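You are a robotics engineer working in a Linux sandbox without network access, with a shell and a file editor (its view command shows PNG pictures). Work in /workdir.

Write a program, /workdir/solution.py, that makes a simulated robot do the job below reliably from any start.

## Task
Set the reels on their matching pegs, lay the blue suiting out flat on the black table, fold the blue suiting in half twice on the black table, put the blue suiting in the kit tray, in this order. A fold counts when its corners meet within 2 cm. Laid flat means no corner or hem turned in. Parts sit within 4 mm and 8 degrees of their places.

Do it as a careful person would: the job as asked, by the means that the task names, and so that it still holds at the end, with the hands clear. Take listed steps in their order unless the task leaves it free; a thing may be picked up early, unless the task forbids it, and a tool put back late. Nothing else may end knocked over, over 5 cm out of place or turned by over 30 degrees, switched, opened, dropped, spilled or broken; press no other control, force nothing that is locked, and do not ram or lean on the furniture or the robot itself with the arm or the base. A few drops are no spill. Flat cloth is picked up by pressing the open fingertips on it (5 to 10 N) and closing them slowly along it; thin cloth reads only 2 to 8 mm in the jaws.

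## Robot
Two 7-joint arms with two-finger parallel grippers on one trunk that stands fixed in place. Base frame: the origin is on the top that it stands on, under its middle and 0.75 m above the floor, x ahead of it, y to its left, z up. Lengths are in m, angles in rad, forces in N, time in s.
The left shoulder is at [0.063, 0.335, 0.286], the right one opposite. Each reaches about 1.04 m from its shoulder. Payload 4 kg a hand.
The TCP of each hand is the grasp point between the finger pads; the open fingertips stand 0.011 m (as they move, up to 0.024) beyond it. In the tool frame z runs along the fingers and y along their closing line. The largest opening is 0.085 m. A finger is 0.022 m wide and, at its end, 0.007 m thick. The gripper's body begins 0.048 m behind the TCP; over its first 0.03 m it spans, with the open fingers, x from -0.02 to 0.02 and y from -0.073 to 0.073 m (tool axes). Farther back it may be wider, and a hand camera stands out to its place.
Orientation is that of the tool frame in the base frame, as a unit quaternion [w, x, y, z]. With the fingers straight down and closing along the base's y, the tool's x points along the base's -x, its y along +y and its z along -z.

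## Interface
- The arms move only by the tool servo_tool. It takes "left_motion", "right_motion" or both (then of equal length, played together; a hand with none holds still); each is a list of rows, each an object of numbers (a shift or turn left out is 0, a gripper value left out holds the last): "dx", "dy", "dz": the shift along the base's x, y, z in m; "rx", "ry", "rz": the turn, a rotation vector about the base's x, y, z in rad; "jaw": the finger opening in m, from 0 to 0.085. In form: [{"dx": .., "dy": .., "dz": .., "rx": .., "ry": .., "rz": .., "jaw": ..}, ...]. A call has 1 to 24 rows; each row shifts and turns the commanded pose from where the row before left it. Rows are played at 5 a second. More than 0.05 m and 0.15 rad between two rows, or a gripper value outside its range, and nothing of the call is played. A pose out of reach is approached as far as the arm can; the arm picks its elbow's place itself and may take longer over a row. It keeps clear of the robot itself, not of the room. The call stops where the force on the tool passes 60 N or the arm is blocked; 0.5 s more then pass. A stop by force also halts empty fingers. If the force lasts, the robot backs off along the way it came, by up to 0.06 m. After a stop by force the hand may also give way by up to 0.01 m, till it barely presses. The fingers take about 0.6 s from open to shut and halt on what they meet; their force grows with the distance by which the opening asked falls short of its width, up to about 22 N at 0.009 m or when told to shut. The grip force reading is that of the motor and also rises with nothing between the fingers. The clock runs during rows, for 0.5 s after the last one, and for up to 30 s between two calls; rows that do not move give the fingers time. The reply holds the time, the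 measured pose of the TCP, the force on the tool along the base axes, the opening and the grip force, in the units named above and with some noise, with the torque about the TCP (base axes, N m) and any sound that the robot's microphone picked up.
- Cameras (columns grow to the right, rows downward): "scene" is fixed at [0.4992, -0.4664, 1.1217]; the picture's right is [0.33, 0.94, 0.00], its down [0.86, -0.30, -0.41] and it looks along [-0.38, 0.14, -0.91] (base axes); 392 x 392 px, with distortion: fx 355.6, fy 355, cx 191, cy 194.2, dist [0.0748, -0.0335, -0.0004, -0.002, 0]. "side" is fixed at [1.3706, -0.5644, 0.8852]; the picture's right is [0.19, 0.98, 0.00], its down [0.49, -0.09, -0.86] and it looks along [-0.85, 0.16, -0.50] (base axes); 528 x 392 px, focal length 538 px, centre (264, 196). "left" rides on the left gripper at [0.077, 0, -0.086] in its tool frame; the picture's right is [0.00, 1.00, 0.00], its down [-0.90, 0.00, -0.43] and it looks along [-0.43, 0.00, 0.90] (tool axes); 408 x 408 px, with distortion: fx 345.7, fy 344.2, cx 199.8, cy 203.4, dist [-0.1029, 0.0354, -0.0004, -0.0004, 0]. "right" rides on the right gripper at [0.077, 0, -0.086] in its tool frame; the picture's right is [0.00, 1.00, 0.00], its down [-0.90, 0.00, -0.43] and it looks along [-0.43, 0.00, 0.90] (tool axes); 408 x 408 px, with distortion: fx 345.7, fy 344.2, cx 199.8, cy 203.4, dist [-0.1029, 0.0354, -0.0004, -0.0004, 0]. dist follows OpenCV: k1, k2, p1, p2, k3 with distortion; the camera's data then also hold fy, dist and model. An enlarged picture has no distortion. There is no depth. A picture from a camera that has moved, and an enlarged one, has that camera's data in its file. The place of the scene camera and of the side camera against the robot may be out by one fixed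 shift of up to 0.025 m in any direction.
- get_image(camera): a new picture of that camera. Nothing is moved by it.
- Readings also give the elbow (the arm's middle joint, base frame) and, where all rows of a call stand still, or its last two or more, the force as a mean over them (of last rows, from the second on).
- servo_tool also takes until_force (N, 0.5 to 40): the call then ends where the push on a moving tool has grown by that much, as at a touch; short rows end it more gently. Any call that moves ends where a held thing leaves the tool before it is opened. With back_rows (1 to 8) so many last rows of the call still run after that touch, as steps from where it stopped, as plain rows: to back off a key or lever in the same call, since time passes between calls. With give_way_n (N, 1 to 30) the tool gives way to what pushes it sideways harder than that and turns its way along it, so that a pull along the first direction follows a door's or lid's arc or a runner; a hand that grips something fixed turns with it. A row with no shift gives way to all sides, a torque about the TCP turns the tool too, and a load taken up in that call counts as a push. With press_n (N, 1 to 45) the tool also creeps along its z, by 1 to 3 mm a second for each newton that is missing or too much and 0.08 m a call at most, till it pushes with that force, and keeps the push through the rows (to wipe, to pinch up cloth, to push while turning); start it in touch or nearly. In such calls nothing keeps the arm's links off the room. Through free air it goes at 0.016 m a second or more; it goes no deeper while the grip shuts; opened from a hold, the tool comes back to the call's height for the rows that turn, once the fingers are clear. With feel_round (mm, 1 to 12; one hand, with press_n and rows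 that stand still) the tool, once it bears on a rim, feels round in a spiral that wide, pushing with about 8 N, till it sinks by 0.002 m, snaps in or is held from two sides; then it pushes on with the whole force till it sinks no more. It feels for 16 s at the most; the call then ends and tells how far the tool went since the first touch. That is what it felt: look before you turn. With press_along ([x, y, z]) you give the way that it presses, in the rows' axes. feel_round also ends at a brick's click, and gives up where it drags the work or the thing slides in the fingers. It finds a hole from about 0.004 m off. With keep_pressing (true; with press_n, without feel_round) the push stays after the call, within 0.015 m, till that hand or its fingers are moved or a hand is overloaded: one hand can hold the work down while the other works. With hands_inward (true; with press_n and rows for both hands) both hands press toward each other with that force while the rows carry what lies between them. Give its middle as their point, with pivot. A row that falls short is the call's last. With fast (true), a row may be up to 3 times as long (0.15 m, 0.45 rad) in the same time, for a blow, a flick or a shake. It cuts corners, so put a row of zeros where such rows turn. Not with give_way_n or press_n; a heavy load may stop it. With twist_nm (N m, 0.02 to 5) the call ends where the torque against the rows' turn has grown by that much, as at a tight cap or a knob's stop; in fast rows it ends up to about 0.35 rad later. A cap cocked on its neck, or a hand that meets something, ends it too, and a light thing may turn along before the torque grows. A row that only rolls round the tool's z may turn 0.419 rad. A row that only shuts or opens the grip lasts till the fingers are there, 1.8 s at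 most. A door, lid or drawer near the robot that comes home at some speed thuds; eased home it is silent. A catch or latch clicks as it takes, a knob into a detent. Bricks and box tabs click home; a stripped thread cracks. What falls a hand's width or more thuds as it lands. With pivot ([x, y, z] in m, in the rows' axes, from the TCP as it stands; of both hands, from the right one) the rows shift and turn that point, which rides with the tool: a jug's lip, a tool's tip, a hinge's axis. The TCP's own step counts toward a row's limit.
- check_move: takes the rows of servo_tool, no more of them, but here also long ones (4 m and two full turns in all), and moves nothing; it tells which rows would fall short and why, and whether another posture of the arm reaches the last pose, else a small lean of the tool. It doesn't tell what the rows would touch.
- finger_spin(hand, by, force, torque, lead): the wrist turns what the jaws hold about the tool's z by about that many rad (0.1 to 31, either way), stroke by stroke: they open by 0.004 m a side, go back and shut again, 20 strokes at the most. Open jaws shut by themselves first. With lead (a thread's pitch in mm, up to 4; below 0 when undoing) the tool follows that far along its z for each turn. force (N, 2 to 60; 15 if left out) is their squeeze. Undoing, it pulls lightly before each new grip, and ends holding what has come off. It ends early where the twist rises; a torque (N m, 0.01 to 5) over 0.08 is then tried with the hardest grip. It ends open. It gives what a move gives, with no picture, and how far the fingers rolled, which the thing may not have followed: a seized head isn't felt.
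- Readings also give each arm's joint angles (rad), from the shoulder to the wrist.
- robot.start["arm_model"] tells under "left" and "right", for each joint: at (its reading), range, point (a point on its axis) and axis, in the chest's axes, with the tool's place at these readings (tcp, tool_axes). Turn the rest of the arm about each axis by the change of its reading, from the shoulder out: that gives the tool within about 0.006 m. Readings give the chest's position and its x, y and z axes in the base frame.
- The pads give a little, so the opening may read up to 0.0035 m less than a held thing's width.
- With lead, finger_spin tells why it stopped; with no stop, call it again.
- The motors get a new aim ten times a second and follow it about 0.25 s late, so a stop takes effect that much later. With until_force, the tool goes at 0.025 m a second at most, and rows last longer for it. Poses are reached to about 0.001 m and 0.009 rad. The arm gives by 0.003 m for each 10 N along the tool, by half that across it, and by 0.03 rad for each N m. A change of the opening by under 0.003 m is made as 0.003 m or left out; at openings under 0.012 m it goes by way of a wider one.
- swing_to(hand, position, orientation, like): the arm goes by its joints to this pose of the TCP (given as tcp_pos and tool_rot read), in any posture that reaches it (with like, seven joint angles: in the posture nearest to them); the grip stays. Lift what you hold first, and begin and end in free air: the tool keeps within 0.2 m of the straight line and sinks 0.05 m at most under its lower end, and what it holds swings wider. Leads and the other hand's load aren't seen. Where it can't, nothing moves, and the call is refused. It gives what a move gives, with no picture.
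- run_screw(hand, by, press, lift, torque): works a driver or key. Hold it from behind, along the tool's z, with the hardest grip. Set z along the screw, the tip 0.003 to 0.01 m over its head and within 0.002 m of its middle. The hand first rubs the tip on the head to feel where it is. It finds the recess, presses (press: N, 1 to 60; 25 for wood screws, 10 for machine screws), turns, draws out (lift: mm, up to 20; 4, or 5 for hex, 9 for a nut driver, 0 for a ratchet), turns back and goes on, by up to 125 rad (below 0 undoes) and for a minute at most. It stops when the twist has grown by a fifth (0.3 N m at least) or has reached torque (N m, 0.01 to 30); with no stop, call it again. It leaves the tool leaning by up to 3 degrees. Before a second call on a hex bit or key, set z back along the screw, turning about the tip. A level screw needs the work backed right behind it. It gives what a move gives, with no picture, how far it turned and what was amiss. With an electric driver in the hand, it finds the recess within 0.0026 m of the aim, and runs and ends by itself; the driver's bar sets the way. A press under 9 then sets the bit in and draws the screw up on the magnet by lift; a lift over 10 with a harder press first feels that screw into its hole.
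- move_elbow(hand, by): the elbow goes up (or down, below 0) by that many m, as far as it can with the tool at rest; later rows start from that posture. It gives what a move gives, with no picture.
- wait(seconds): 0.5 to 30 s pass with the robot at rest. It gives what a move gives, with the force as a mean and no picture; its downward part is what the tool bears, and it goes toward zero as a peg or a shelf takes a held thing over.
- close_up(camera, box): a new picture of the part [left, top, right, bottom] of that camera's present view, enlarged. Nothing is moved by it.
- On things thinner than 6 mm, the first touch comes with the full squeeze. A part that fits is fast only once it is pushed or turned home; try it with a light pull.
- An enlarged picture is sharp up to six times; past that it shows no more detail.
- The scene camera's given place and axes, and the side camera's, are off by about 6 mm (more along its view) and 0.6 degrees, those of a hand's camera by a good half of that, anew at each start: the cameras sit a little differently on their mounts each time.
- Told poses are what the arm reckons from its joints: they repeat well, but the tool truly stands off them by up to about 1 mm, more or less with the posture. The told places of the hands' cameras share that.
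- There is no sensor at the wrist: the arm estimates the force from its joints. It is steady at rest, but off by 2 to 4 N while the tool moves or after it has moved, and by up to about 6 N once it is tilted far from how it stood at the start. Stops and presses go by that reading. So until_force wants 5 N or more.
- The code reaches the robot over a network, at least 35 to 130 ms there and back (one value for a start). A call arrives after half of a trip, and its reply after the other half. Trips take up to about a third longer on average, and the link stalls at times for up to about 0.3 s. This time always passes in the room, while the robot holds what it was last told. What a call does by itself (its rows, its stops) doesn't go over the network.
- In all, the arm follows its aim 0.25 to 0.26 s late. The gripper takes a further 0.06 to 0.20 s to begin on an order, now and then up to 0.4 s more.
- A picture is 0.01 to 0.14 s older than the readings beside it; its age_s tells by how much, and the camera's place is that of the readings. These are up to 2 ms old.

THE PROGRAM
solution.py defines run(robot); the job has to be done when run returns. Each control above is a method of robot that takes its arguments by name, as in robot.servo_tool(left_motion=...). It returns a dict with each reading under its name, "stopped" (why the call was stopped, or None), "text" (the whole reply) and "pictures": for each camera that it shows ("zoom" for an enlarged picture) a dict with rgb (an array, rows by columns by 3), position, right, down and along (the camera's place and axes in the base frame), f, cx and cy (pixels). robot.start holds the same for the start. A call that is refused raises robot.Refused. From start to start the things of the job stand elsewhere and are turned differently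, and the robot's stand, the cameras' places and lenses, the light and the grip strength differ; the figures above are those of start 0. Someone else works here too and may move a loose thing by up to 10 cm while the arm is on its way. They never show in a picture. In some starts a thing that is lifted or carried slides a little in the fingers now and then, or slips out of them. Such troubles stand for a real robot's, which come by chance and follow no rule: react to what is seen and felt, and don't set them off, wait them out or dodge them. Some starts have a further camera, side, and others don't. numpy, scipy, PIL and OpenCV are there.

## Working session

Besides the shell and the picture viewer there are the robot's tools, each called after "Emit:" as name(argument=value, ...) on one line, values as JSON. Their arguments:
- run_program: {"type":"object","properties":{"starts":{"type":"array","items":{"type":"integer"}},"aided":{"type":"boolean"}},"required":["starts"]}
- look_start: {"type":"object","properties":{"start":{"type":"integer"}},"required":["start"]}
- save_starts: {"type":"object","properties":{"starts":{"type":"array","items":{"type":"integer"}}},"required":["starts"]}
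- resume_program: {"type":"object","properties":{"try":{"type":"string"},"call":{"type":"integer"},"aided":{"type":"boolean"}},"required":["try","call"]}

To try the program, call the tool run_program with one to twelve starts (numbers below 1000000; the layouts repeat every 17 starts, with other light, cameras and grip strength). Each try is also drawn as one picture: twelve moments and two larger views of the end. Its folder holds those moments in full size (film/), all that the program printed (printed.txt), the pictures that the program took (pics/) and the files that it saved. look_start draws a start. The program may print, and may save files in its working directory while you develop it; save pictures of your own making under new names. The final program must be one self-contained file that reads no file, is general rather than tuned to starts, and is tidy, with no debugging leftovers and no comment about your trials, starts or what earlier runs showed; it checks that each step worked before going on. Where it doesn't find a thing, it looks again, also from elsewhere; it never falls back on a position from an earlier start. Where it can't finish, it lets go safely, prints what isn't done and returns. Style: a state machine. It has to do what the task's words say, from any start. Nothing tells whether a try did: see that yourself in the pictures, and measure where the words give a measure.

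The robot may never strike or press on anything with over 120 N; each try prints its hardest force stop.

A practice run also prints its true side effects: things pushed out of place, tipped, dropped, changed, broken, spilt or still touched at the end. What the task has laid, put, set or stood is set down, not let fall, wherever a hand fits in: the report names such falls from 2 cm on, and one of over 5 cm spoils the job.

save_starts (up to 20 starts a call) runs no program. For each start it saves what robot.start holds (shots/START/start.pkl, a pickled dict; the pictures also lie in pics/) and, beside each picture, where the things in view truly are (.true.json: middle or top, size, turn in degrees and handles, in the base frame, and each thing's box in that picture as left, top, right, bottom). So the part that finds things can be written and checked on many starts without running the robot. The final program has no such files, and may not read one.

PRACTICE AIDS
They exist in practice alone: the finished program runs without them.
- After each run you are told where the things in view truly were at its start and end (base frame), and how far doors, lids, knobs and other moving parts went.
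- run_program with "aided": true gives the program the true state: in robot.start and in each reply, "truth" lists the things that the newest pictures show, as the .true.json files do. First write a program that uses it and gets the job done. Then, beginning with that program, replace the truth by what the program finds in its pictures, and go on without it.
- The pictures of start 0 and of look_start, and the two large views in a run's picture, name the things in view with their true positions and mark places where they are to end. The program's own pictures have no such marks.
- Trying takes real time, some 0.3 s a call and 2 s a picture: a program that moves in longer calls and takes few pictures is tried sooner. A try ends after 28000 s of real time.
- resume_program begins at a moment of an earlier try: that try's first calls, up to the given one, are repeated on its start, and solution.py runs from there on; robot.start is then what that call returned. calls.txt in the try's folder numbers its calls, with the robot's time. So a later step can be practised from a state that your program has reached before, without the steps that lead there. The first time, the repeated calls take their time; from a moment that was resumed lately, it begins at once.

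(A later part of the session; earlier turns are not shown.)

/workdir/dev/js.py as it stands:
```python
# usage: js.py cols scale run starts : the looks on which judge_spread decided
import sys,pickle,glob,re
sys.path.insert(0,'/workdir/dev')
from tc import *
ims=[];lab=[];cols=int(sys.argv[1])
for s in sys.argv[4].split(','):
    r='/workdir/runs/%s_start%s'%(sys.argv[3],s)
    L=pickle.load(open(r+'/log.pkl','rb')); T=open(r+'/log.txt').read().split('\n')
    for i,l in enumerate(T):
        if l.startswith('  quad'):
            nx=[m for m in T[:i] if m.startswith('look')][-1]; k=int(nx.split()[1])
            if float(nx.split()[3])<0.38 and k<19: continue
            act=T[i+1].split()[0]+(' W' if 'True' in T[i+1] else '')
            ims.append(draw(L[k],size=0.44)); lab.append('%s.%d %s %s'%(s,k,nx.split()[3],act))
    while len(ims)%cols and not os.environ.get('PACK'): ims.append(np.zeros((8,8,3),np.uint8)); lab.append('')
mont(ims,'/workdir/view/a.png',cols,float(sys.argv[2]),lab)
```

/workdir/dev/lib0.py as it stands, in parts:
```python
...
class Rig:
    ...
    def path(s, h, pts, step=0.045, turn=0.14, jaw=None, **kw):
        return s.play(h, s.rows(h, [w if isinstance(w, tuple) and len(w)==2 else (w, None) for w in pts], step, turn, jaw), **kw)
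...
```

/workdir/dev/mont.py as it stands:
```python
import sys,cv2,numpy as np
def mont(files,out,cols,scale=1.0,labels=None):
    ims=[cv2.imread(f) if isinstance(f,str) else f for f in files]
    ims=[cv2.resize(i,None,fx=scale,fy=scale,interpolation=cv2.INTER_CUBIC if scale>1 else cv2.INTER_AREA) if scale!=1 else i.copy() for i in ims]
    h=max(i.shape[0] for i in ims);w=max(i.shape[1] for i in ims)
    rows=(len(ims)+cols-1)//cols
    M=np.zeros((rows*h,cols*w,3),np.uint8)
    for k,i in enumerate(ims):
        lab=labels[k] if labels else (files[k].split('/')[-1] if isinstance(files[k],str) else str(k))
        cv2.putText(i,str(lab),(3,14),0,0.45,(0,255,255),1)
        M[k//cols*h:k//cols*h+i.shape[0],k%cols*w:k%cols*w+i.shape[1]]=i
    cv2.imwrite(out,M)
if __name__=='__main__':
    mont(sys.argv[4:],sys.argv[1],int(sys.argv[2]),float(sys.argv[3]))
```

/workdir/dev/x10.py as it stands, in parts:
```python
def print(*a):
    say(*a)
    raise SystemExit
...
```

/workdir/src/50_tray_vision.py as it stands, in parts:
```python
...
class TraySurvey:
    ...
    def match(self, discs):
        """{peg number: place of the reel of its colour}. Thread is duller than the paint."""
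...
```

View /workdir/view/a.png

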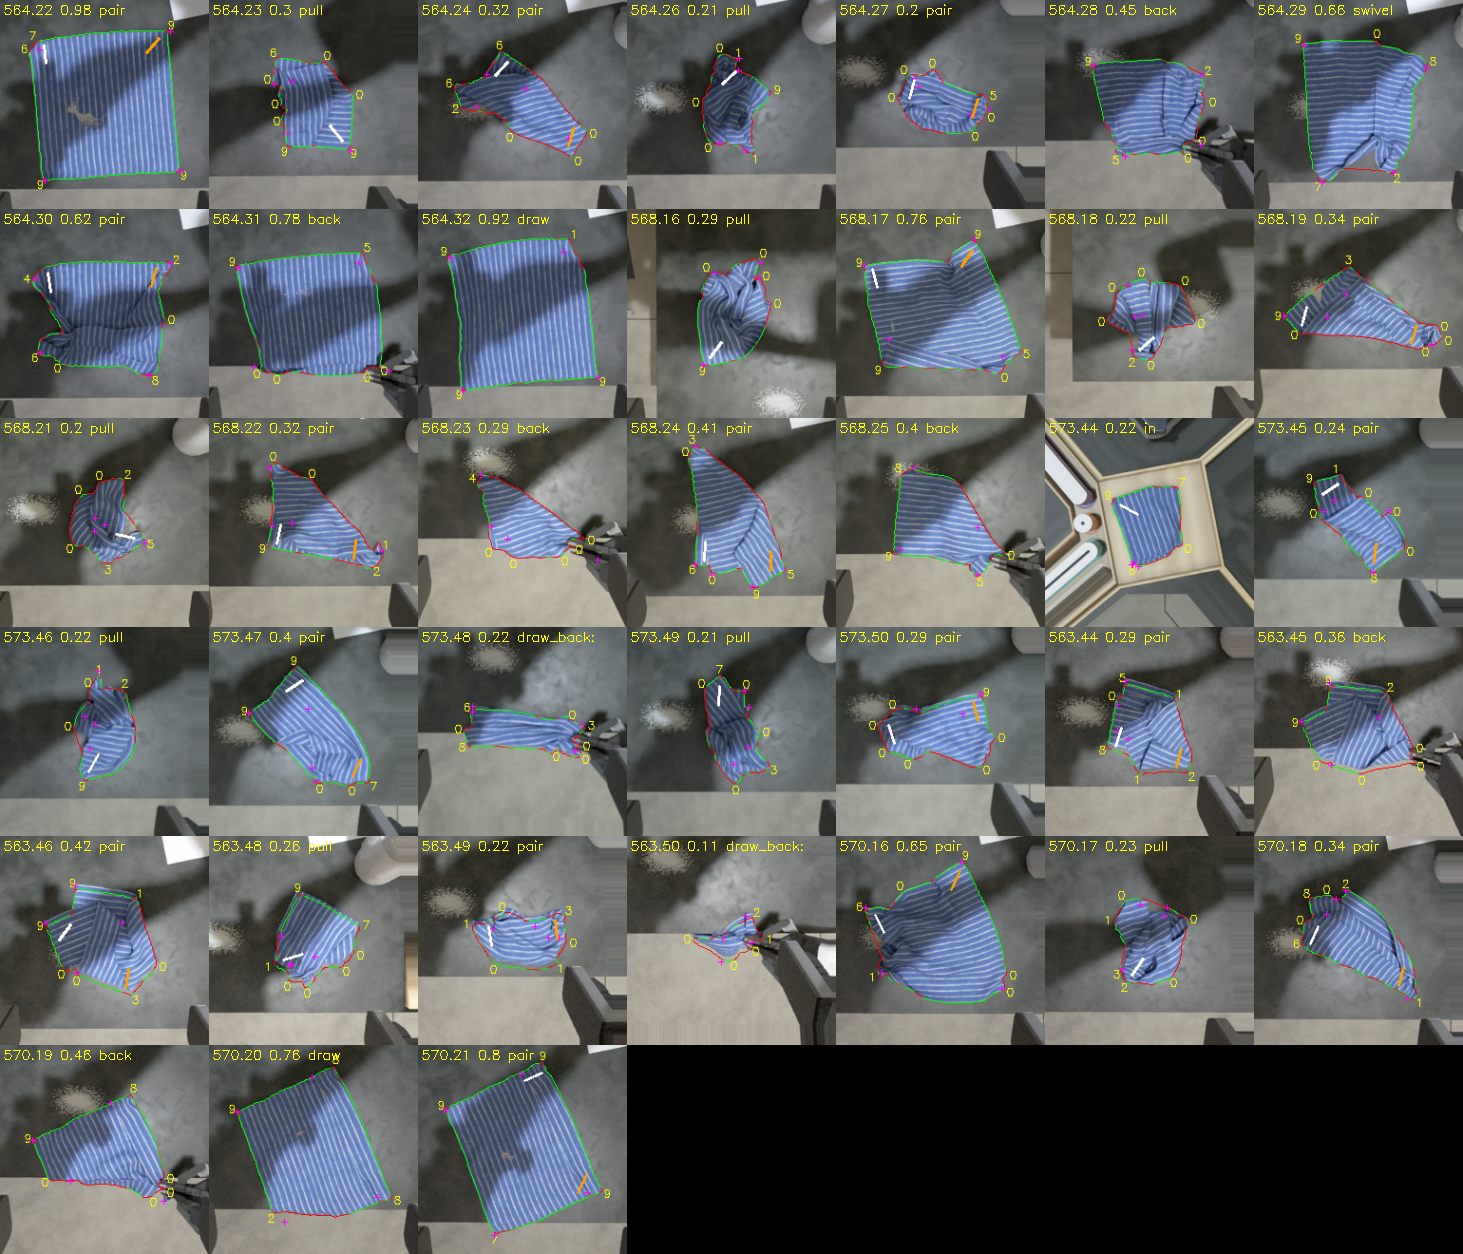

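```bash
cd /workdir && cat > dev/sp.py <<'EOF'
# statistics of spreads
import sys,glob,re,numpy as np
rows=[]
for run in sys.argv[1:]:
  for r in sorted(glob.glob('/workdir/runs/%s_*'%run)):
    T=open(r+'/log.txt').read().split('\n')
    for i,l in enumerate(T):
        if not l.startswith('  pair'): continue
        m=re.match(r'  pair score (\S+) hem (\S+) \[(\S+), (\S+)\] (\w+) .*facing \[(\S+), (\S+)\].*left \[(\S+), (\S+)\] \[(\S+), (\S+)\]',l)
        if not m: continue
        before=float([t for t in T[:i] if t.startswith('look')][-1].split()[3])
        res='';sp=''
        for j,t in enumerate(T[i+1:]):
            if t.startswith('  spread'): sp=re.sub(r' t .*','',t[9:]).replace('0.00','').replace('span ','')
            if re.match(r'[a-z_]+: ',t): res='<'+t[:40]+'>'; break
            if t.startswith('  quad'):
                res=[q for q in T[:i+1+j] if q.startswith('look')][-1].split()[3]+(' FLAT' if 'FLAT' in T[i+2+j] else ''); break
        g=m.groups()
        rows.append((float(g[0]),r[-3:],before,g[1],g[2],g[3],g[4][0],'f',g[5],'L',g[9][:-2],g[10][:-2],sp,'->',res))
for x in sorted(rows): print(*x)
EOF
python dev/sp.py 059 062 064 | cut -c1-130
```

```text
0.155 553 0.37 0.2 0.0 0.2 F f 1.0 L 82 22 [24, 2] 0.198 False -> 0.67
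0.165 563 0.29 0.17 0.3 0.9 F f 1.0 L 74 30 [68, 23] 0.187 False -> 0.42
0.166 541 0.24 0.21 0.0 0.4 F f 0.9 L 74 30 [2, 32] 0.253 False -> <draw_back: too little of the suiting lie>
0.166 563 0.22 0.24 0.4 0.2 F f -1.0 L 98 22 [3, 15] 0.175 False -> <draw_back: too little of the suiting lie>
0.183 564 0.2 0.41 0.6 0.0 F f -0.9 L 74 22 [29, 2] 0.158 False -> 0.66
0.219 568 0.34 0.12 0.0 1.0 F f 0.9 L 74 30 [3, 15] 0.287 False -> <draw_back: too little of the suiting lie>
0.221 561 0.37 0.26 0.0 0.3 F f 1.0 L 82 22 [25, 2] 0.249 False -> 
0.23 564 0.32 0.32 0.0 0.7 F f -0.5 L 74 30 [2, 23] 0.231 False -> <draw_back: too little of the suiting lie>
0.236 552 0.28 0.94 0.4 0.0 F f 0.8 L 90 46 [23, 23] 0.136 False -> 0.44
0.242 561 0.3 0.49 0.5 0.3 F f -0.8 L 90 38 [2, 17] 0.102 False -> <draw_back: too little of the suiting lie>
0.243 559 0.29 0.5 0.0 1.0 F f 0.2 L 82 38 [19, 24] 0.218 False -> <draw_back: too little of the suiting lie>
0.255 568 0.32 0.36 0.3 1.0 F f 1.0 L 82 30 [34, 23] 0.169 False -> 0.41
0.272 573 0.24 0.34 0.9 1.0 F f 0.3 L 82 30  -> <spread: stopped in row 15 (left hand): t>
0.288 573 0.29 0.56 1.0 0.0 F f -0.9 L 106 22 [81, 29] 0.215 False -> 
0.295 552 0.44 0.06 1.0 0.4 F f 1.0 L 90 38 [19, 23] 0.148 False -> 0.51
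0.312 543 0.57 0.92 0.0 0.1 F f -0.4 L 66 22  -> <spread: stopped in row 19 (left hand): t>
0.32 545 0.44 0.45 0.5 0.9 F f -0.9 L 82 38 [15, 19] 0.203 False -> 0.99 FLAT
0.323 540 0.5 0.95 0.0 1.0 F f 0.8 L 82 46 [17, 2] 0.192 False -> 0.96
0.324 543 0.58 0.92 0.0 0.1 F f -0.4 L 58 30  -> <spread: stopped in row 2 (right hand): t>
0.326 550 0.48 0.59 0.0 1.0 F f -0.6 L 66 22 [17, 2] 0.27 False -> 0.99
0.329 570 0.34 0.58 0.2 0.7 F f 1.0 L 74 22 [24, 24] 0.213 False -> 0.8
0.333 539 0.67 0.94 0.0 1.0 F f 1.0 L 90 38 [2, 16] 0.166 False -> 0.74
0.334 553 0.53 0.68 0.5 0.0 F f -0.7 L 82 30  -> <spread: stopped in row 13 (left hand): t>
0.339 546 0.47 0.68 0.4 1.0 F f -1.0 L 74 22 [44, 2] 0.163 False -> 0.61
0.346 543 0.44 0.79 0.1 0.8 F f 1.0 L 74 30 [47, 2] 0.199 False -> 0.75
0.346 552 0.34 0.89 1.0 0.0 F f -0.9 L 82 22 [15, 3] 0.186 False -> <draw_back: too little of the suiting lie>
0.368 557 0.98 0.94 1.0 1.0 T f 1.0 L 90 30 [15, 15] 0.254 True -> 1.0
0.374 544 0.53 0.9 0.1 0.8 F f -0.6 L 58 30 [16, 2] 0.183 False -> 0.88
0.389 563 0.42 0.71 0.4 1.0 F f 0.8 L 82 46 [19, 19] 0.287 False -> <draw_back: too little of the suiting lie>
0.391 548 0.62 0.75 0.0 1.0 F f -0.4 L 66 30 [17, 2] 0.206 False -> 0.91
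0.391 566 0.56 0.93 0.1 1.0 F f 1.0 L 90 30 [15, 15] 0.206 False -> 0.98 FLAT
0.396 558 0.55 0.94 0.0 1.0 F f 1.0 L 90 30 [2, 2] 0.205 False -> 0.98 FLAT
0.409 570 0.35 0.78 0.0 0.7 F f 0.7 L 74 22 [35, 19] 0.254 False -> 
0.425 559 0.26 0.14 0.6 0.6 F f 0.9 L 74 22 [16, 4] 0.19 False -> <draw_back: too little of the suiting lie>
0.434 568 0.41 0.35 0.6 0.6 F f 1.0 L 90 38 [19, 11] 0.253 False -> 0.63
0.434 572 0.62 0.62 1.0 1.0 F f -1.0 L 74 30 [17, 24] 0.23 False -> 0.98
0.447 551 0.55 0.7 0.4 0.6 F f 1.0 L 90 22 [2, 2] 0.247 False -> 0.97
0.461 574 0.44 0.95 0.4 1.0 F f -0.5 L 58 30 [16, 16] 0.166 False -> 0.61
0.47 556 0.51 0.63 1.0 1.0 F f -1.0 L 82 38 [2, 24] 0.232 False -> 0.99 FLAT
0.477 557 0.99 0.94 1.0 1.0 T f 1.0 L 90 30 [19, 15] 0.256 True -> 1.0
0.484 552 0.51 0.63 1.0 0.7 F f -1.0 L 66 38 [15, 19] 0.127 False -> 0.73
0.502 557 0.55 0.8 0.5 1.0 F f -0.5 L 66 22 [15, 19] 0.142 False -> 0.75
0.522 549 0.76 0.62 0.7 1.0 F f -1.0 L 66 38 [2, 2] 0.184 False -> 0.84
0.537 559 0.27 0.78 1.0 0.6 F f -0.8 L 106 22 [16, 29] 0.224 False -> <draw_back: too little of the suiting lie>
0.54 546 0.68 0.75 1.0 1.0 F f -1.0 L 66 38 [2, 16] 0.16 False -> 0.88
0.545 539 0.34 0.89 1.0 0.9 F f -0.7 L 74 38  -> <spread: stopped in row 12 (left hand): t>
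0.547 567 0.43 0.86 1.0 1.0 F f -0.7 L 74 46 [17, 17] 0.166 False -> 0.76
0.557 550 0.79 0.7 0.5 1.0 F f -0.8 L 66 38 [26, 17] 0.235 False -> 0.97
0.581 546 0.37 0.89 1.0 1.0 F f -0.6 L 98 38 [28, 2] 0.131 False -> 0.47
0.616 573 0.51 0.81 0.9 1.0 F f -1.0 L 66 30 [21, 21] 0.225 False -> 0.87
0.628 539 0.5 0.92 0.8 1.0 F f -0.4 L 74 46 [2, 2] 0.158 False -> 0.77
0.631 570 0.65 0.78 1.0 0.7 F f -0.9 L 66 30  -> <spread: stopped in row 24 (left hand): t>
0.64 539 0.31 0.92 1.0 1.0 F f -1.0 L 82 22 [64, 16] 0.316 False -> <spread: the left and right hand fell sho>
0.668 550 0.46 0.88 0.8 1.0 F f 1.0 L 66 30 [17, 2] 0.211 False -> 0.79
0.669 568 0.76 0.84 1.0 1.0 F f -0.9 L 58 38  -> <spread: stopped in row 10 (left hand): t>
0.707 553 0.68 0.9 1.0 0.8 F f -0.9 L 58 38 [16, 2] 0.217 False -> 0.39
0.715 565 0.64 0.93 1.0 0.6 F f -0.8 L 58 38 [17, 28] 0.201 False -> 0.85
0.716 559 0.64 0.87 1.0 1.0 F f -0.9 L 66 30 [19, 16] 0.24 False -> 0.94
0.726 552 0.69 0.96 1.0 0.7 F f -0.9 L 58 38 [19, 19] 0.208 False -> 0.99 FLAT
0.76 550 0.98 0.94 1.0 0.9 T f 1.0 L 90 30 [17, 2] 0.252 True -> 0.99
0.764 555 0.52 0.94 0.5 1.0 T f 1.0 L 90 22 [19, 16] 0.234 True -> 1.0 FLAT
0.768 541 0.99 0.94 1.0 1.0 T f 1.0 L 90 30 [2, 16] 0.256 True -> 0.99
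0.774 543 0.94 0.94 1.0 1.0 T f 1.0 L 90 38 [2, 15] 0.252 True -> 0.93
0.801 550 0.74 0.87 0.6 0.8 T f 1.0 L 90 22 [2, 63] 0.263 False -> <draw_back: the right hand fell short of >
0.819 573 0.4 0.95 0.7 1.0 T f -0.4 L 66 22 [31, 31] 0.215 False -> <draw_back: too little of the suiting lie>
0.824 541 0.36 0.95 1.0 0.7 T f 0.8 L 82 30 [2, 2] 0.229 True -> 0.97
0.825 555 0.51 0.9 0.6 1.0 T f 1.0 L 98 22 [16, 19] 0.233 True -> 0.94
0.831 568 0.63 0.9 1.0 0.9 T f 1.0 L 90 30 [15, 15] 0.252 True -> 0.97
0.832 547 0.59 0.95 0.7 0.9 T f 1.0 L 82 22 [15, 2] 0.247 True -> 0.99 FLAT
0.833 548 0.91 0.88 0.8 1.0 T f 1.0 L 90 30 [2, 2] 0.252 True -> 0.98 FLAT
0.833 563 0.63 0.94 0.7 1.0 T f 1.0 L 98 22 [23, 49] 0.273 False -> 0.98
0.833 571 0.84 0.91 1.0 1.0 T f -1.0 L 50 38 [19, 19] 0.24 True -> 0.94
0.84 564 0.62 0.83 0.3 0.5 F f -1.0 L 74 38 [17, 23] 0.235 False -> 0.92
0.857 564 0.92 0.92 1.0 1.0 T f 1.0 L 98 30 [2, 2] 0.254 True -> 0.96
0.858 544 0.88 0.95 1.0 1.0 T f 1.0 L 98 22 [2, 2] 0.246 True -> 0.98
0.858 562 0.7 0.94 1.0 0.9 T f -0.9 L 66 38 [16, 16] 0.232 True -> 0.98 FLAT
0.859 541 0.97 0.95 1.0 1.0 T f 1.0 L 90 30 [2, 16] 0.256 True -> 0.99
0.86 550 0.97 0.94 1.0 0.9 T f 0.9 L 74 38 [17, 17] 0.255 True -> 0.98
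0.86 567 0.84 0.94 1.0 1.0 T f -1.0 L 50 38 [2, 17] 0.242 True -> 0.94
0.861 561 0.71 0.94 1.0 1.0 T f -0.9 L 58 30 [2, 84] 0.244 False -> 0.9
0.863 541 0.83 0.95 1.0 0.9 T f -0.9 L 58 30 [2, 23] 0.23 True -> 0.95
0.863 560 0.71 0.94 1.0 0.9 T f -0.9 L 58 30 [15, 15] 0.218 True -> 0.95
0.864 539 0.74 0.96 1.0 1.0 T f 1.0 L 90 22 [2, 16] 0.238 True -> 0.98 FLAT
0.865 564 0.97 0.93 0.9 1.0 T f -0.3 L 58 22 [2, 23] 0.244 True -> 0.98
0.866 559 0.94 0.94 1.0 1.0 T f 1.0 L 90 30 [16, 19] 0.254 True -> 0.95
0.868 555 0.94 0.95 1.0 1.0 T f 1.0 L 82 30 [16, 16] 0.256 True -> 0.98 FLAT
0.869 551 0.97 0.95 1.0 1.0 T f 1.0 L 98 30 [2, 2] 0.252 True -> 0.99 FLAT
0.87 543 0.95 0.95 1.0 1.0 T f 1.0 L 90 30 [2, 2] 0.254 True -> 0.94
0.87 554 0.78 0.94 1.0 0.9 T f -0.9 L 58 30 [22, 19] 0.228 True -> 0.91
0.871 542 0.85 0.95 1.0 1.0 T f 1.0 L 98 22 [16, 16] 0.25 True -> 1.0 FLAT
0.871 546 0.88 0.94 1.0 1.0 T f 1.0 L 90 22 [16, 2] 0.254 True -> 0.89
0.871 573 0.87 0.94 0.9 1.0 T f -1.0 L 58 38 [21, 21] 0.232 True -> 1.0
0.872 567 0.93 0.73 0.0 1.0 F f -1.0 L 74 46 [17, 2] 0.259 False -> 0.98
0.873 571 0.97 0.94 1.0 1.0 T f -1.0 L 50 30 [19, 19] 0.24 True -> 0.94
0.874 546 0.98 0.93 1.0 1.0 T f -1.0 L 50 30 [16, 16] 0.242 True -> 0.98
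0.874 570 0.8 0.93 1.0 1.0 T f -0.4 L 66 38 [19, 0.0109] 0.242 False -> 0.98
0.875 553 0.95 0.95 1.0 1.0 T f -1.0 L 50 38 [16, 16] 0.24 True -> 1.0 FLAT
0.876 546 0.98 0.96 0.3 1.0 F f -1.0 L 58 38 [2, 16] 0.299 False -> <spread: stopped in row 1 (left hand): th>
0.876 565 0.93 0.95 1.0 1.0 T f 1.0 L 90 30 [2, 2] 0.254 True -> 0.97
0.881 546 0.99 0.94 1.0 1.0 T f -1.0 L 58 30 [16, 2] 0.244 True -> 0.9
0.924 544 0.98 0.91 0.1 1.0 F f -1.0 L 66 38 [16, 16] 0.221 False -> 0.98 FLAT
0.925 546 0.89 0.91 0.0 1.0 F f -1.0 L 66 38 [16, 16] 0.24 False -> 0.98
0.939 543 0.99 0.81 1.0 0.1 F f -1.0 L 50 30 [15, 2] 0.24 False -> 0.99 FLAT
0.945 546 0.98 0.82 0.1 1.0 F f -1.0 L 58 30 [2, 16] 0.266 False -> 0.99
0.957 541 0.99 0.95 1.0 0.0 F f -1.0 L 50 30 [16, 2] 0.24 False -> 0.98 FLAT
1.063 550 0.85 0.91 1.0 1.0 F f -1.0 L 66 30 [17, 17] 0.25 False -> 0.98
1.084 574 0.62 0.7 0.7 1.0 F f -1.0 L 82 30 [19, 19] 0.256 False -> 0.96
1.105 567 0.72 0.9 1.0 1.0 F f -1.0 L 66 46 [17, 17] 0.236 False -> 0.96
1.111 571 0.93 0.96 0.7 1.0 F f -1.0 L 66 38 [19, 19] 0.226 False -> 
1.116 565 0.75 0.89 1.0 1.0 F f -1.0 L 74 30 [2, 2] 0.251 False -> 0.93
1.131 571 0.92 0.83 0.5 1.0 F f -1.0 L 58 38 [19, 19] 0.23 False -> 0.98
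1.135 571 0.74 0.9 0.6 0.7 F f -0.8 L 74 38 [28, 19] 0.255 False -> 0.8
1.196 543 0.79 0.89 0.9 1.0 T f -0.9 L 66 30 [2, 2] 0.256 True -> 0.99
1.2 553 0.65 0.86 0.7 0.6 T f -1.0 L 74 30 [2, 2] 0.244 True -> 0.98
1.213 571 0.82 0.94 1.0 1.0 T f -0.9 L 66 30 [28, 19] 0.247 False -> 0.93
1.227 561 0.92 0.87 1.0 1.0 F f -1.0 L 58 38 [17, 17] 0.241 False -> 0.99 FLAT
1.239 553 0.95 0.9 0.9 1.0 F f 1.0 L 98 30 [2, 2] 0.243 False -> 0.95
1.24 559 0.88 0.94 1.0 1.0 F f -0.9 L 74 30 [16, 16] 0.255 False -> 0.99 FLAT
1.241 549 0.76 0.93 1.0 1.0 T f -1.0 L 58 46 [16, 2] 0.233 True -> 0.95
1.246 557 0.74 0.96 0.8 1.0 T f -1.0 L 66 38 [15, 15] 0.258 True -> 0.97
1.247 552 0.65 0.95 1.0 1.0 T f -1.0 L 82 30 [15, 15] 0.255 True -> 0.98 FLAT
1.249 571 0.91 0.94 1.0 1.0 F f -1.0 L 58 38 [19, 19] 0.231 False -> 0.9
1.257 560 0.95 0.93 1.0 1.0 F f -1.0 L 58 30 [15, 15] 0.241 False -> 0.96
1.265 561 0.79 0.94 1.0 1.0 T f -1.0 L 66 30 [17, 17] 0.246 True -> 0.92
1.267 540 0.89 0.95 1.0 1.0 T f -1.0 L 50 46 [23, 2] 0.24 True -> 0.99 FLAT
1.267 549 0.95 0.76 0.6 1.0 F f -1.0 L 58 30 [23, 16] 0.236 False -> 1.0 FLAT
1.268 563 0.97 0.95 1.0 1.0 T f -1.0 L 50 38 [15, 19] 0.244 True -> 0.98 FLAT
1.27 546 0.59 0.94 1.0 1.0 T f -1.0 L 66 38 [16, 2] 0.242 True -> 
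1.273 543 0.73 0.95 1.0 1.0 T f -1.0 L 58 38 [2, 15] 0.241 True -> 0.95
1.275 550 0.99 0.85 1.0 0.5 F f -1.0 L 50 30  -> <spread: stopped in row 20 (right hand): >
1.276 539 0.74 0.94 1.0 1.0 T f -1.0 L 66 30 [2, 2] 0.244 True -> 
1.336 554 0.91 0.89 0.9 1.0 F f -1.0 L 50 38 [19, 15] 0.243 False -> 0.99
1.344 541 0.99 0.87 0.7 1.0 F f -1.0 L 58 30  -> <spread: stopped in row 17 (right hand): >
1.348 541 0.97 0.91 1.0 0.8 F f -1.0 L 50 30 [2, 16] 0.253 False -> 0.99
1.349 546 0.9 0.9 0.8 1.0 F f -1.0 L 50 30 [2, 16] 0.252 False -> 1.0
1.353 561 0.9 0.93 1.0 1.0 F f -0.3 L 66 30 [2, 17] 0.226 False -> 0.89
1.354 550 0.98 0.88 1.0 0.8 F f -1.0 L 50 38 [17, 2] 0.252 False -> 
1.37 541 0.95 0.95 1.0 1.0 F f -0.3 L 66 30 [2, 2] 0.229 False -> 0.97
1.374 571 0.9 0.94 1.0 1.0 F f -1.0 L 58 30 [25, 19] 0.253 False -> 0.93
2.0 553 0.98 0.88 1.0 0.7 T f -1.0 L 58 30 [16, 2] 0.244 True -> 0.95
2.0 554 0.99 0.89 1.0 0.8 T f -1.0 L 58 30 [19, 19] 0.239 True -> 1.0
2.0 557 0.97 0.89 1.0 0.0 T f -1.0 L 58 30 [19, 15] 0.214 True -> 0.98
2.0 557 0.99 0.87 0.3 1.0 T f -1.0 L 58 30 [15, 15] 0.24 True -> 1.0
2.0 557 1.0 0.96 1.0 1.0 T f -1.0 L 58 30 [23, 15] 0.235 True -> 0.95 FLAT
2.0 560 0.98 0.79 0.7 1.0 T f -1.0 L 58 38 [15, 21] 0.23 True -> 1.0 FLAT
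2.0 564 0.97 0.95 1.0 1.0 F f -1.0 L 66 38 [2, 17] 0.23 False -> 0.98 FLAT
2.0 564 0.98 0.95 1.0 0.8 T f -1.0 L 50 38 [17, 2] 0.227 True -> <spread: stopped in row 20 (left hand): t>
2.0 565 0.97 0.61 0.0 1.0 T f -1.0 L 58 30 [2, 2] 0.238 True -> 1.0
2.0 568 0.96 0.87 1.0 0.7 T f -1.0 L 58 38 [19, 84] 0.238 False -> 0.99 FLAT
2.0 570 0.98 0.96 1.0 1.0 T f -0.9 L 50 22 [16, 16] 0.245 True -> 0.99
2.0 574 0.96 0.94 1.0 0.9 T f -1.0 L 58 38 [16, 16] 0.238 True -> 0.98 FLAT
```

```bash
cd /workdir && PACK=1 python dev/js.py 7 0.95 064 571,567,565 ; head -5 runs/064_start571/calls.txt; grep -E "quad|aside|swivel|pair" runs/064_start565/log.txt | cut -c1-150 | sed -n 8,20p
```

```text
1 0.1 s get_image
2 3.2 s servo_tool
3 3.4 s get_image
4 6.8 s servo_tool
5 7.0 s get_image
  quad [0.313, 0.293, 0.258, 0.292] 0.005 dents [] area 0.941 margin 0.04 False
  pair score 0.876 hem 0.95 [1.0, 1.0] True best 0.888 facing [1.0, 0.1] stalls 0 left [0.302, -0.483] [90.0, 30.0]
  quad [0.301, 0.292, 0.304, 0.289] 0.004 dents [([0.03, -0.47], 0.053)] area 0.965 margin 0.043 True
  pair score 2.0 hem 0.61 [0.0, 1.0] True best 2.0 facing [-1.0, -0.0] stalls 1 left [0.106, -0.503] [58.0, 30.0]
  quad [0.303, 0.291, 0.301, 0.297] 0.004 dents [] area 1.013 margin 0.022 True
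  aside by 0.072
  quad [0.296, 0.295, 0.3, 0.3] 0.002 dents [] area 1.011 margin 0.024 True
  aside by 0.029
  quad [0.296, 0.294, 0.3, 0.3] 0.003 dents [] area 1.01 margin 0.024 True
  aside by 0.029
  quad [0.296, 0.294, 0.3, 0.3] 0.003 dents [] area 1.01 margin 0.024 True
  aside by 0.03
  quad [0.296, 0.294, 0.299, 0.3] 0.003 dents [] area 1.01 margin 0.024 True
```

View /workdir/view/a.png

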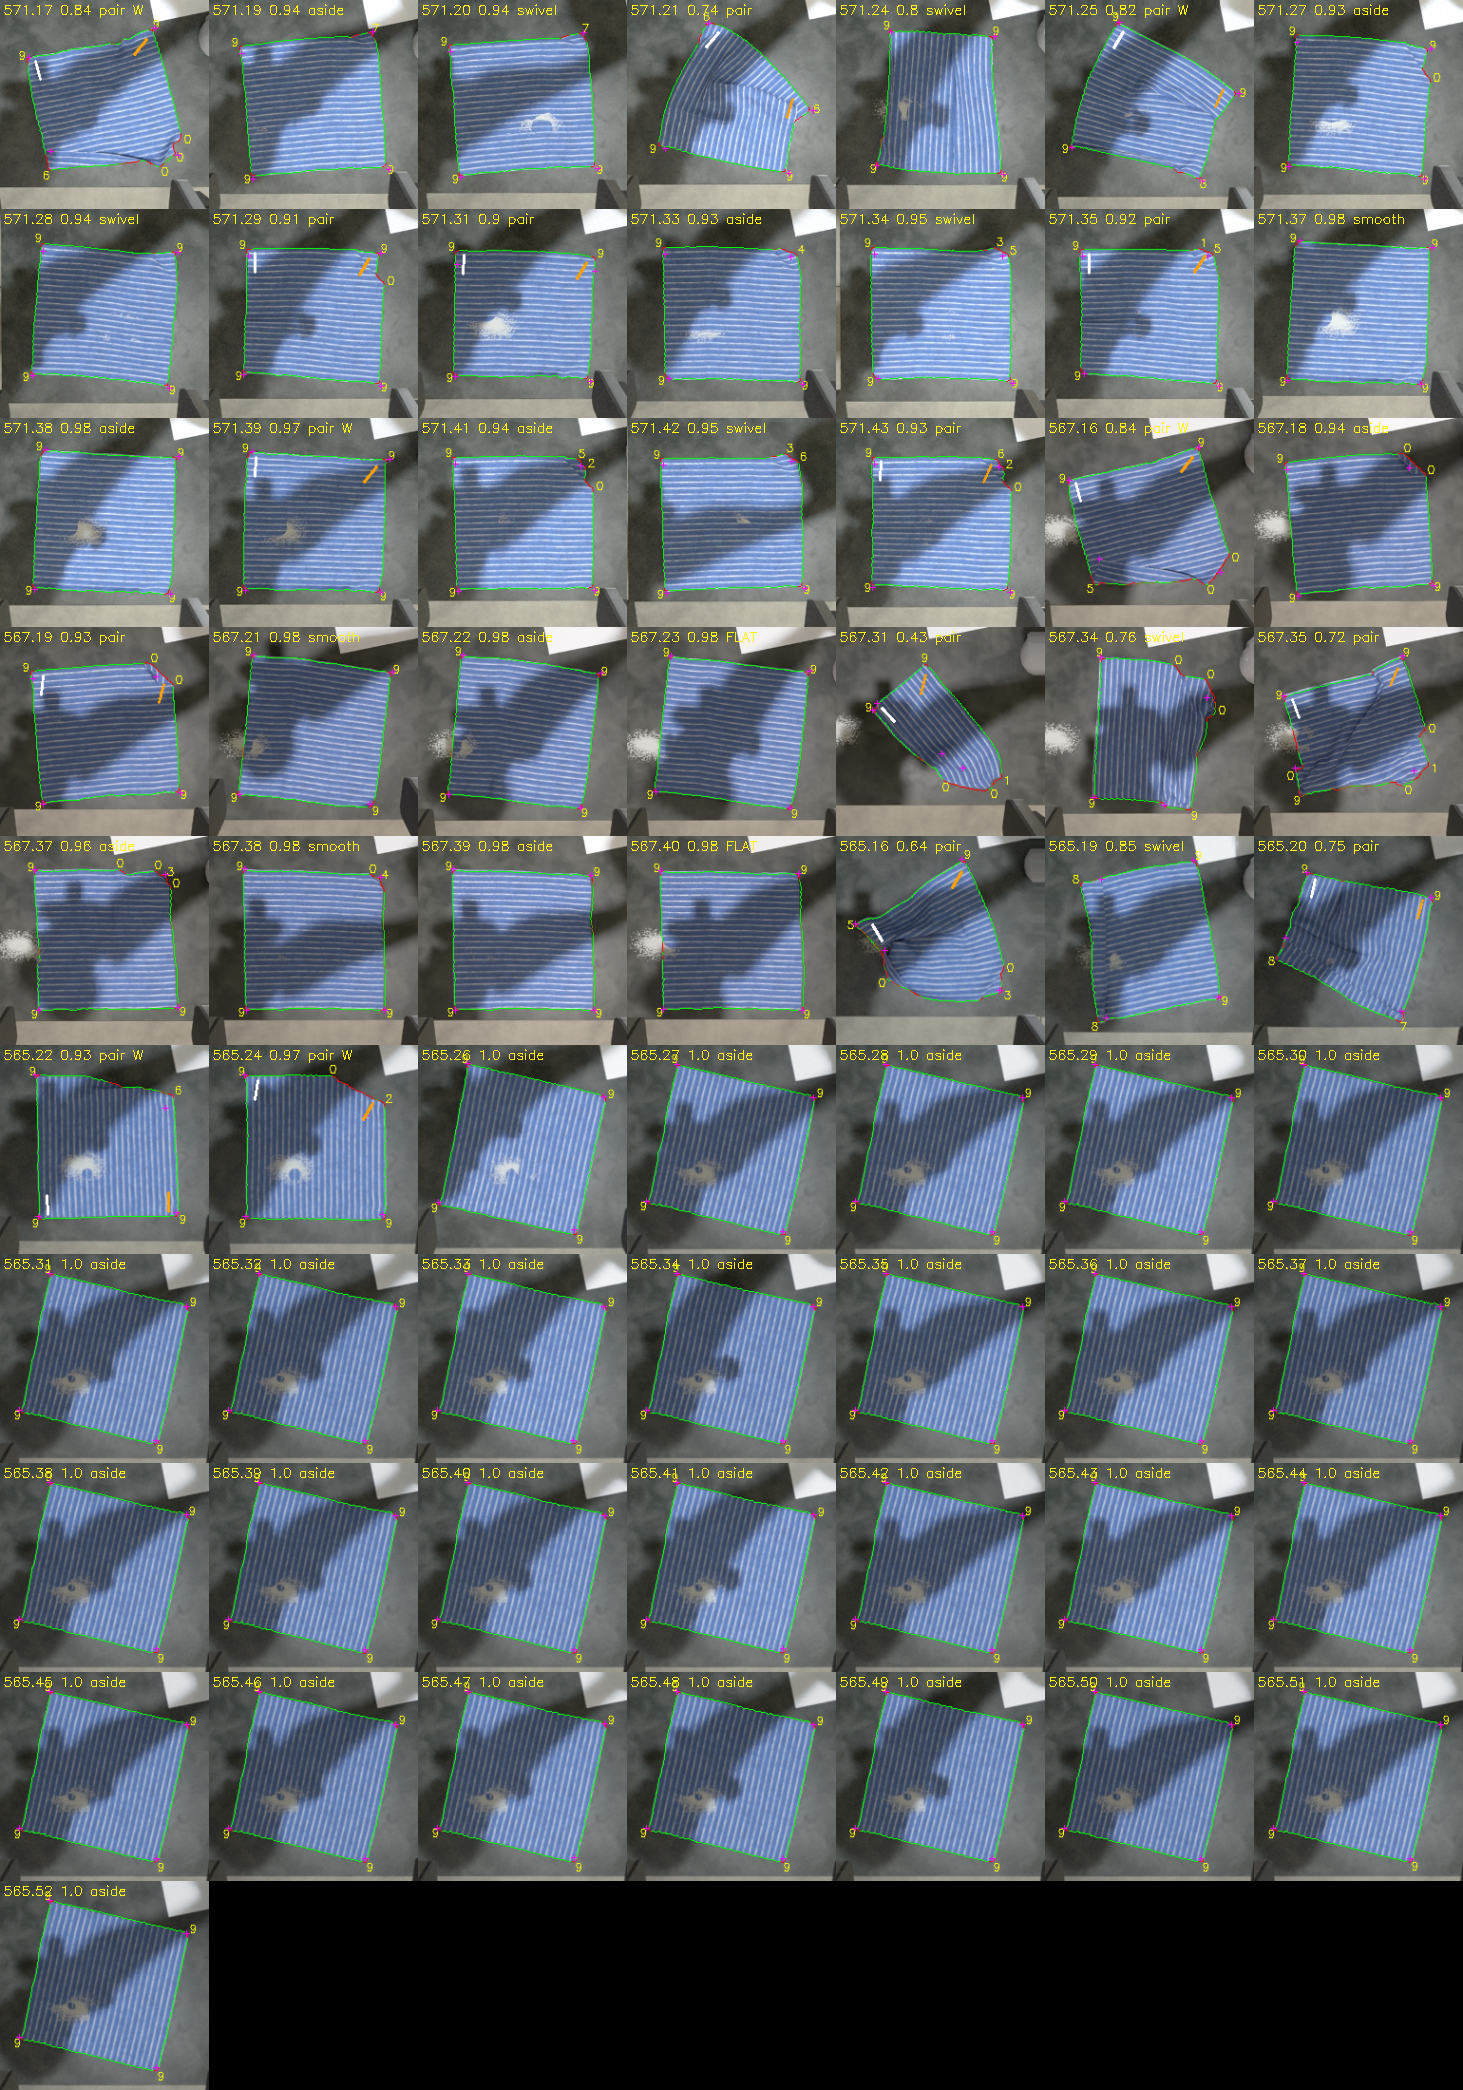

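```bash
cd /workdir && head -12 runs/064_start569/log.txt | cut -c1-200; grep -E "quad|aside|swivel|smooth" runs/064_start571/log.txt | cut -c1-140 | sed -n 3,24p; python - <<'EOF'
import sys,pickle
sys.path.insert(0,'/workdir/dev')
from mont import mont
import numpy as np,cv2
L=pickle.load(open('/workdir/runs/064_start569/log.pkl','rb'))
ims=[];lab=[]
for k,e in enumerate(L[:16]):
    if k in (0,1,2,3,4,5,6,7,8,9,10,11,12,13): ims.append(np.ascontiguousarray(e['pic']['rgb'][...,::-1])); lab.append('%d n%d'%(k,e['n']))
mont(ims,'/workdir/view/a.png',5,0.7,lab)
EOF
```

```text
hold 0.05
survey_tray: the pegs don't show 10.4
   T trouble [[-55, -815, 8], [-47, -700, 20], [-13, -707, 0], [145, -828, 0]] open 0.27 top 0.047 
set_reel: the reel has slid in the fingers 40.6
   T trouble [[-55, -815, 8], [-47, -700, 20], [-13, -707, 0], [145, -828, 0]] open 0.27 top 0.047 
stand_reel_up: a reel is missing 51.7
   T trouble [[-55, -815, 8], [-47, -700, 20], [-13, -707, 0], [145, -828, 0]] open 0.27 top 0.047 
stand_reel_up: a reel is missing 58.8
   T trouble [[-55, -815, 8], [-47, -700, 20], [-13, -707, 0], [145, -828, 0]] open 0.27 top 0.047 
survey_tray: the pegs don't show 65.4
   T trouble [[-55, -815, 8], [-47, -700, 20], [-13, -707, 0], [145, -828, 0]] open 0.27 top 0.047 
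stand_reel_up: a reel is missing 75.0
  quad [0.275, 0.285, 0.282, 0.287] 0.004 dents [([0.04, -0.46], 0.009)] area 0.906 margin 0.034 True
  aside by -0.119
  quad [0.272, 0.29, 0.274, 0.292] 0.005 dents [] area 0.908 margin 0.031 False
  swivel 86.0
  quad [0.302, 0.293, 0.189, 0.247] 0.024 dents [] area 0.713 margin 0.021 False
  quad [0.293, 0.252, 0.294, 0.206] 0.012 dents [] area 0.766 margin 0.016 False
  swivel 90.0
  quad [0.279, 0.293, 0.204, 0.284] 0.014 dents [] area 0.78 margin 0.033 False
  quad [0.276, 0.283, 0.277, 0.287] 0.002 dents [([0.11, -0.46], 0.016)] area 0.887 margin 0.033 True
  aside by -0.101
  quad [0.271, 0.291, 0.271, 0.292] 0.008 dents [] area 0.903 margin 0.031 False
  swivel 3.0
  quad [0.262, 0.286, 0.281, 0.29] 0.002 dents [] area 0.879 margin 0.026 False
  quad [0.266, 0.286, 0.261, 0.293] 0.003 dents [] area 0.867 margin 0.038 False
  quad [0.279, 0.284, 0.276, 0.288] 0.003 dents [([0.05, -0.47], 0.013)] area 0.901 margin 0.035 True
  aside by -0.11
  quad [0.274, 0.29, 0.267, 0.296] 0.008 dents [] area 0.906 margin 0.037 False
  swivel -1.0
  quad [0.262, 0.285, 0.28, 0.293] 0.003 dents [] area 0.886 margin 0.026 False
  quad [0.291, 0.294, 0.285, 0.285] 0.003 dents [([0.35, -0.48], 0.01)] area 0.949 margin 0.019 True
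  smooth [0.35, -0.482] 0.01 [0.67, 0.74] [138.0, 0.0, -3.0]
  quad [0.291, 0.293, 0.285, 0.286] 0.003 dents [] area 0.949 margin 0.019 True
```

View /workdir/view/a.png

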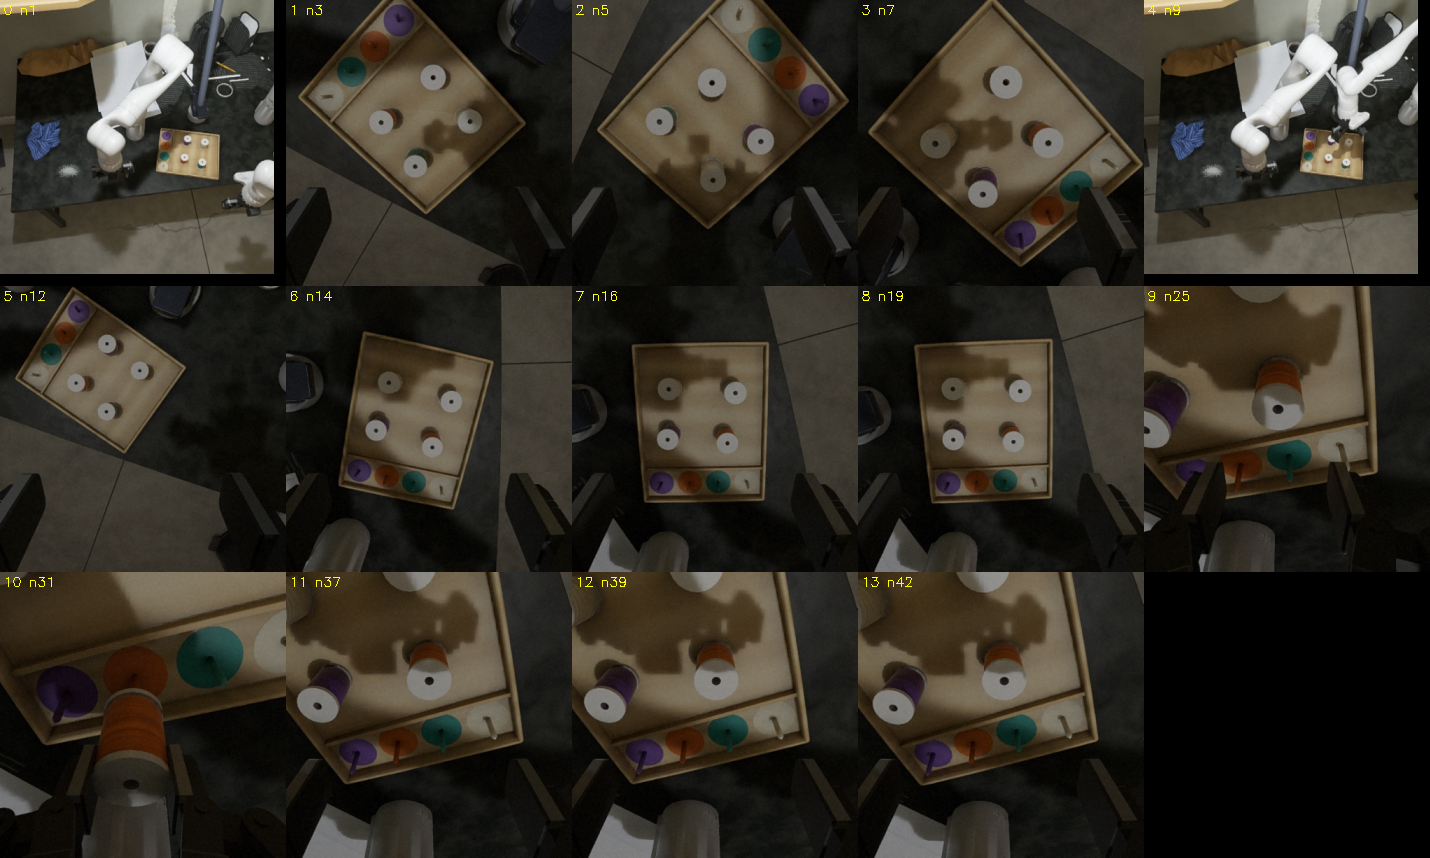

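```bash
cd /workdir && python - <<'EOF'
import pickle,numpy as np
L=pickle.load(open('/workdir/runs/064_start569/log.pkl','rb'))
for t in L[1]['truth']: print({k:v for k,v in t.items() if k not in('box',)})
import glob
for r in sorted(glob.glob('runs/06[24]_*')):
    L=pickle.load(open(r+'/log.pkl','rb')); print(r[-3:],np.percentile(L[1]['pic']['rgb'],[50,98]),end='; ')
EOF
```

```text
{'name': 'kit tray', 'centre': [0.21, -0.091, 0.02], 'size': [0.23, 0.29, 0.04], 'yaw': 165.0, 'tilt': 0, 'foot_top_z': [0.0, 0.04]}
{'name': 'cream thread reel', 'centre': [0.181, -0.01, 0.031], 'size': [0.035, 0.035, 0.052], 'yaw': 165.0, 'tilt': 0, 'foot_top_z': [0.005, 0.057]}
{'name': 'teal thread reel', 'centre': [0.28, -0.045, 0.031], 'size': [0.035, 0.035, 0.052], 'yaw': 165.0, 'tilt': 0, 'foot_top_z': [0.005, 0.057]}
{'name': 'orange thread reel', 'centre': [0.246, -0.121, 0.031], 'size': [0.035, 0.035, 0.052], 'yaw': 165.0, 'tilt': 0, 'foot_top_z': [0.005, 0.057]}
{'name': 'purple thread reel', 'centre': [0.153, -0.088, 0.031], 'size': [0.035, 0.035, 0.052], 'yaw': 165.0, 'tilt': 0, 'foot_top_z': [0.005, 0.057]}
{'name': 'blue suiting', 'centre': [0.03, -0.778, 0.014], 'corners': [[-0.055, -0.815, 0.008], [0.145, -0.828, 0.0], [0.095, -0.726, 0.025], [-0.047, -0.7, 0.02]], 'top_z': 0.047, 'own_corners': [[-0.055, -0.815, 0.008], [-0.047, -0.7, 0.02], [-0.013, -0.707, 0.0], [0.145, -0.828, 0.0]], 'lies_open': 0.27}
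{'name': 'black table', 'top': [-0.057, -0.129, 0.0], 'size': [1.583, 0.855], 'yaw': 90.0}
{'name': 'kit tray', 'top': [0.218, -0.061, 0.005], 'size': [0.22, 0.219], 'yaw': 165.0}
{'name': 'narrow cloth offcut', 'centre': [-0.065, -0.171, 0.001], 'corners': [[-0.134, -0.205, 0.012], [0.006, -0.225, 0.001], [-0.025, -0.143, 0.0], [-0.132, -0.151, 0.0]], 'top_z': 0.012, 'own_corners': [[0.006, -0.225, 0.001], [-0.049, -0.122, 0.002], [-0.132, -0.151, 0.0], [-0.134, -0.205, 0.012]], 'lies_open': 1.0}
551 [ 67. 200.]; 552 [ 79. 227.]; 553 [ 75. 227.]; 554 [ 70. 184.]; 555 [ 69. 208.]; 556 [ 71. 213.]; 557 [ 71. 205.]; 558 [ 75. 237.]; 559 [ 74. 228.]; 560 [ 88. 232.]; 561 [ 58. 211.]; 562 [ 63. 208.]; 563 [ 60. 194.]; 564 [ 65. 190.]; 565 [ 63. 199.]; 566 [ 77. 235.]; 567 [ 54. 198.]; 568 [ 59. 198.]; 569 [ 33. 124.]; 570 [ 66. 223.]; 571 [ 69. 193.]; 572 [ 80. 225.]; 573 [ 81. 223.]; 574 [ 72. 224.]; 
```

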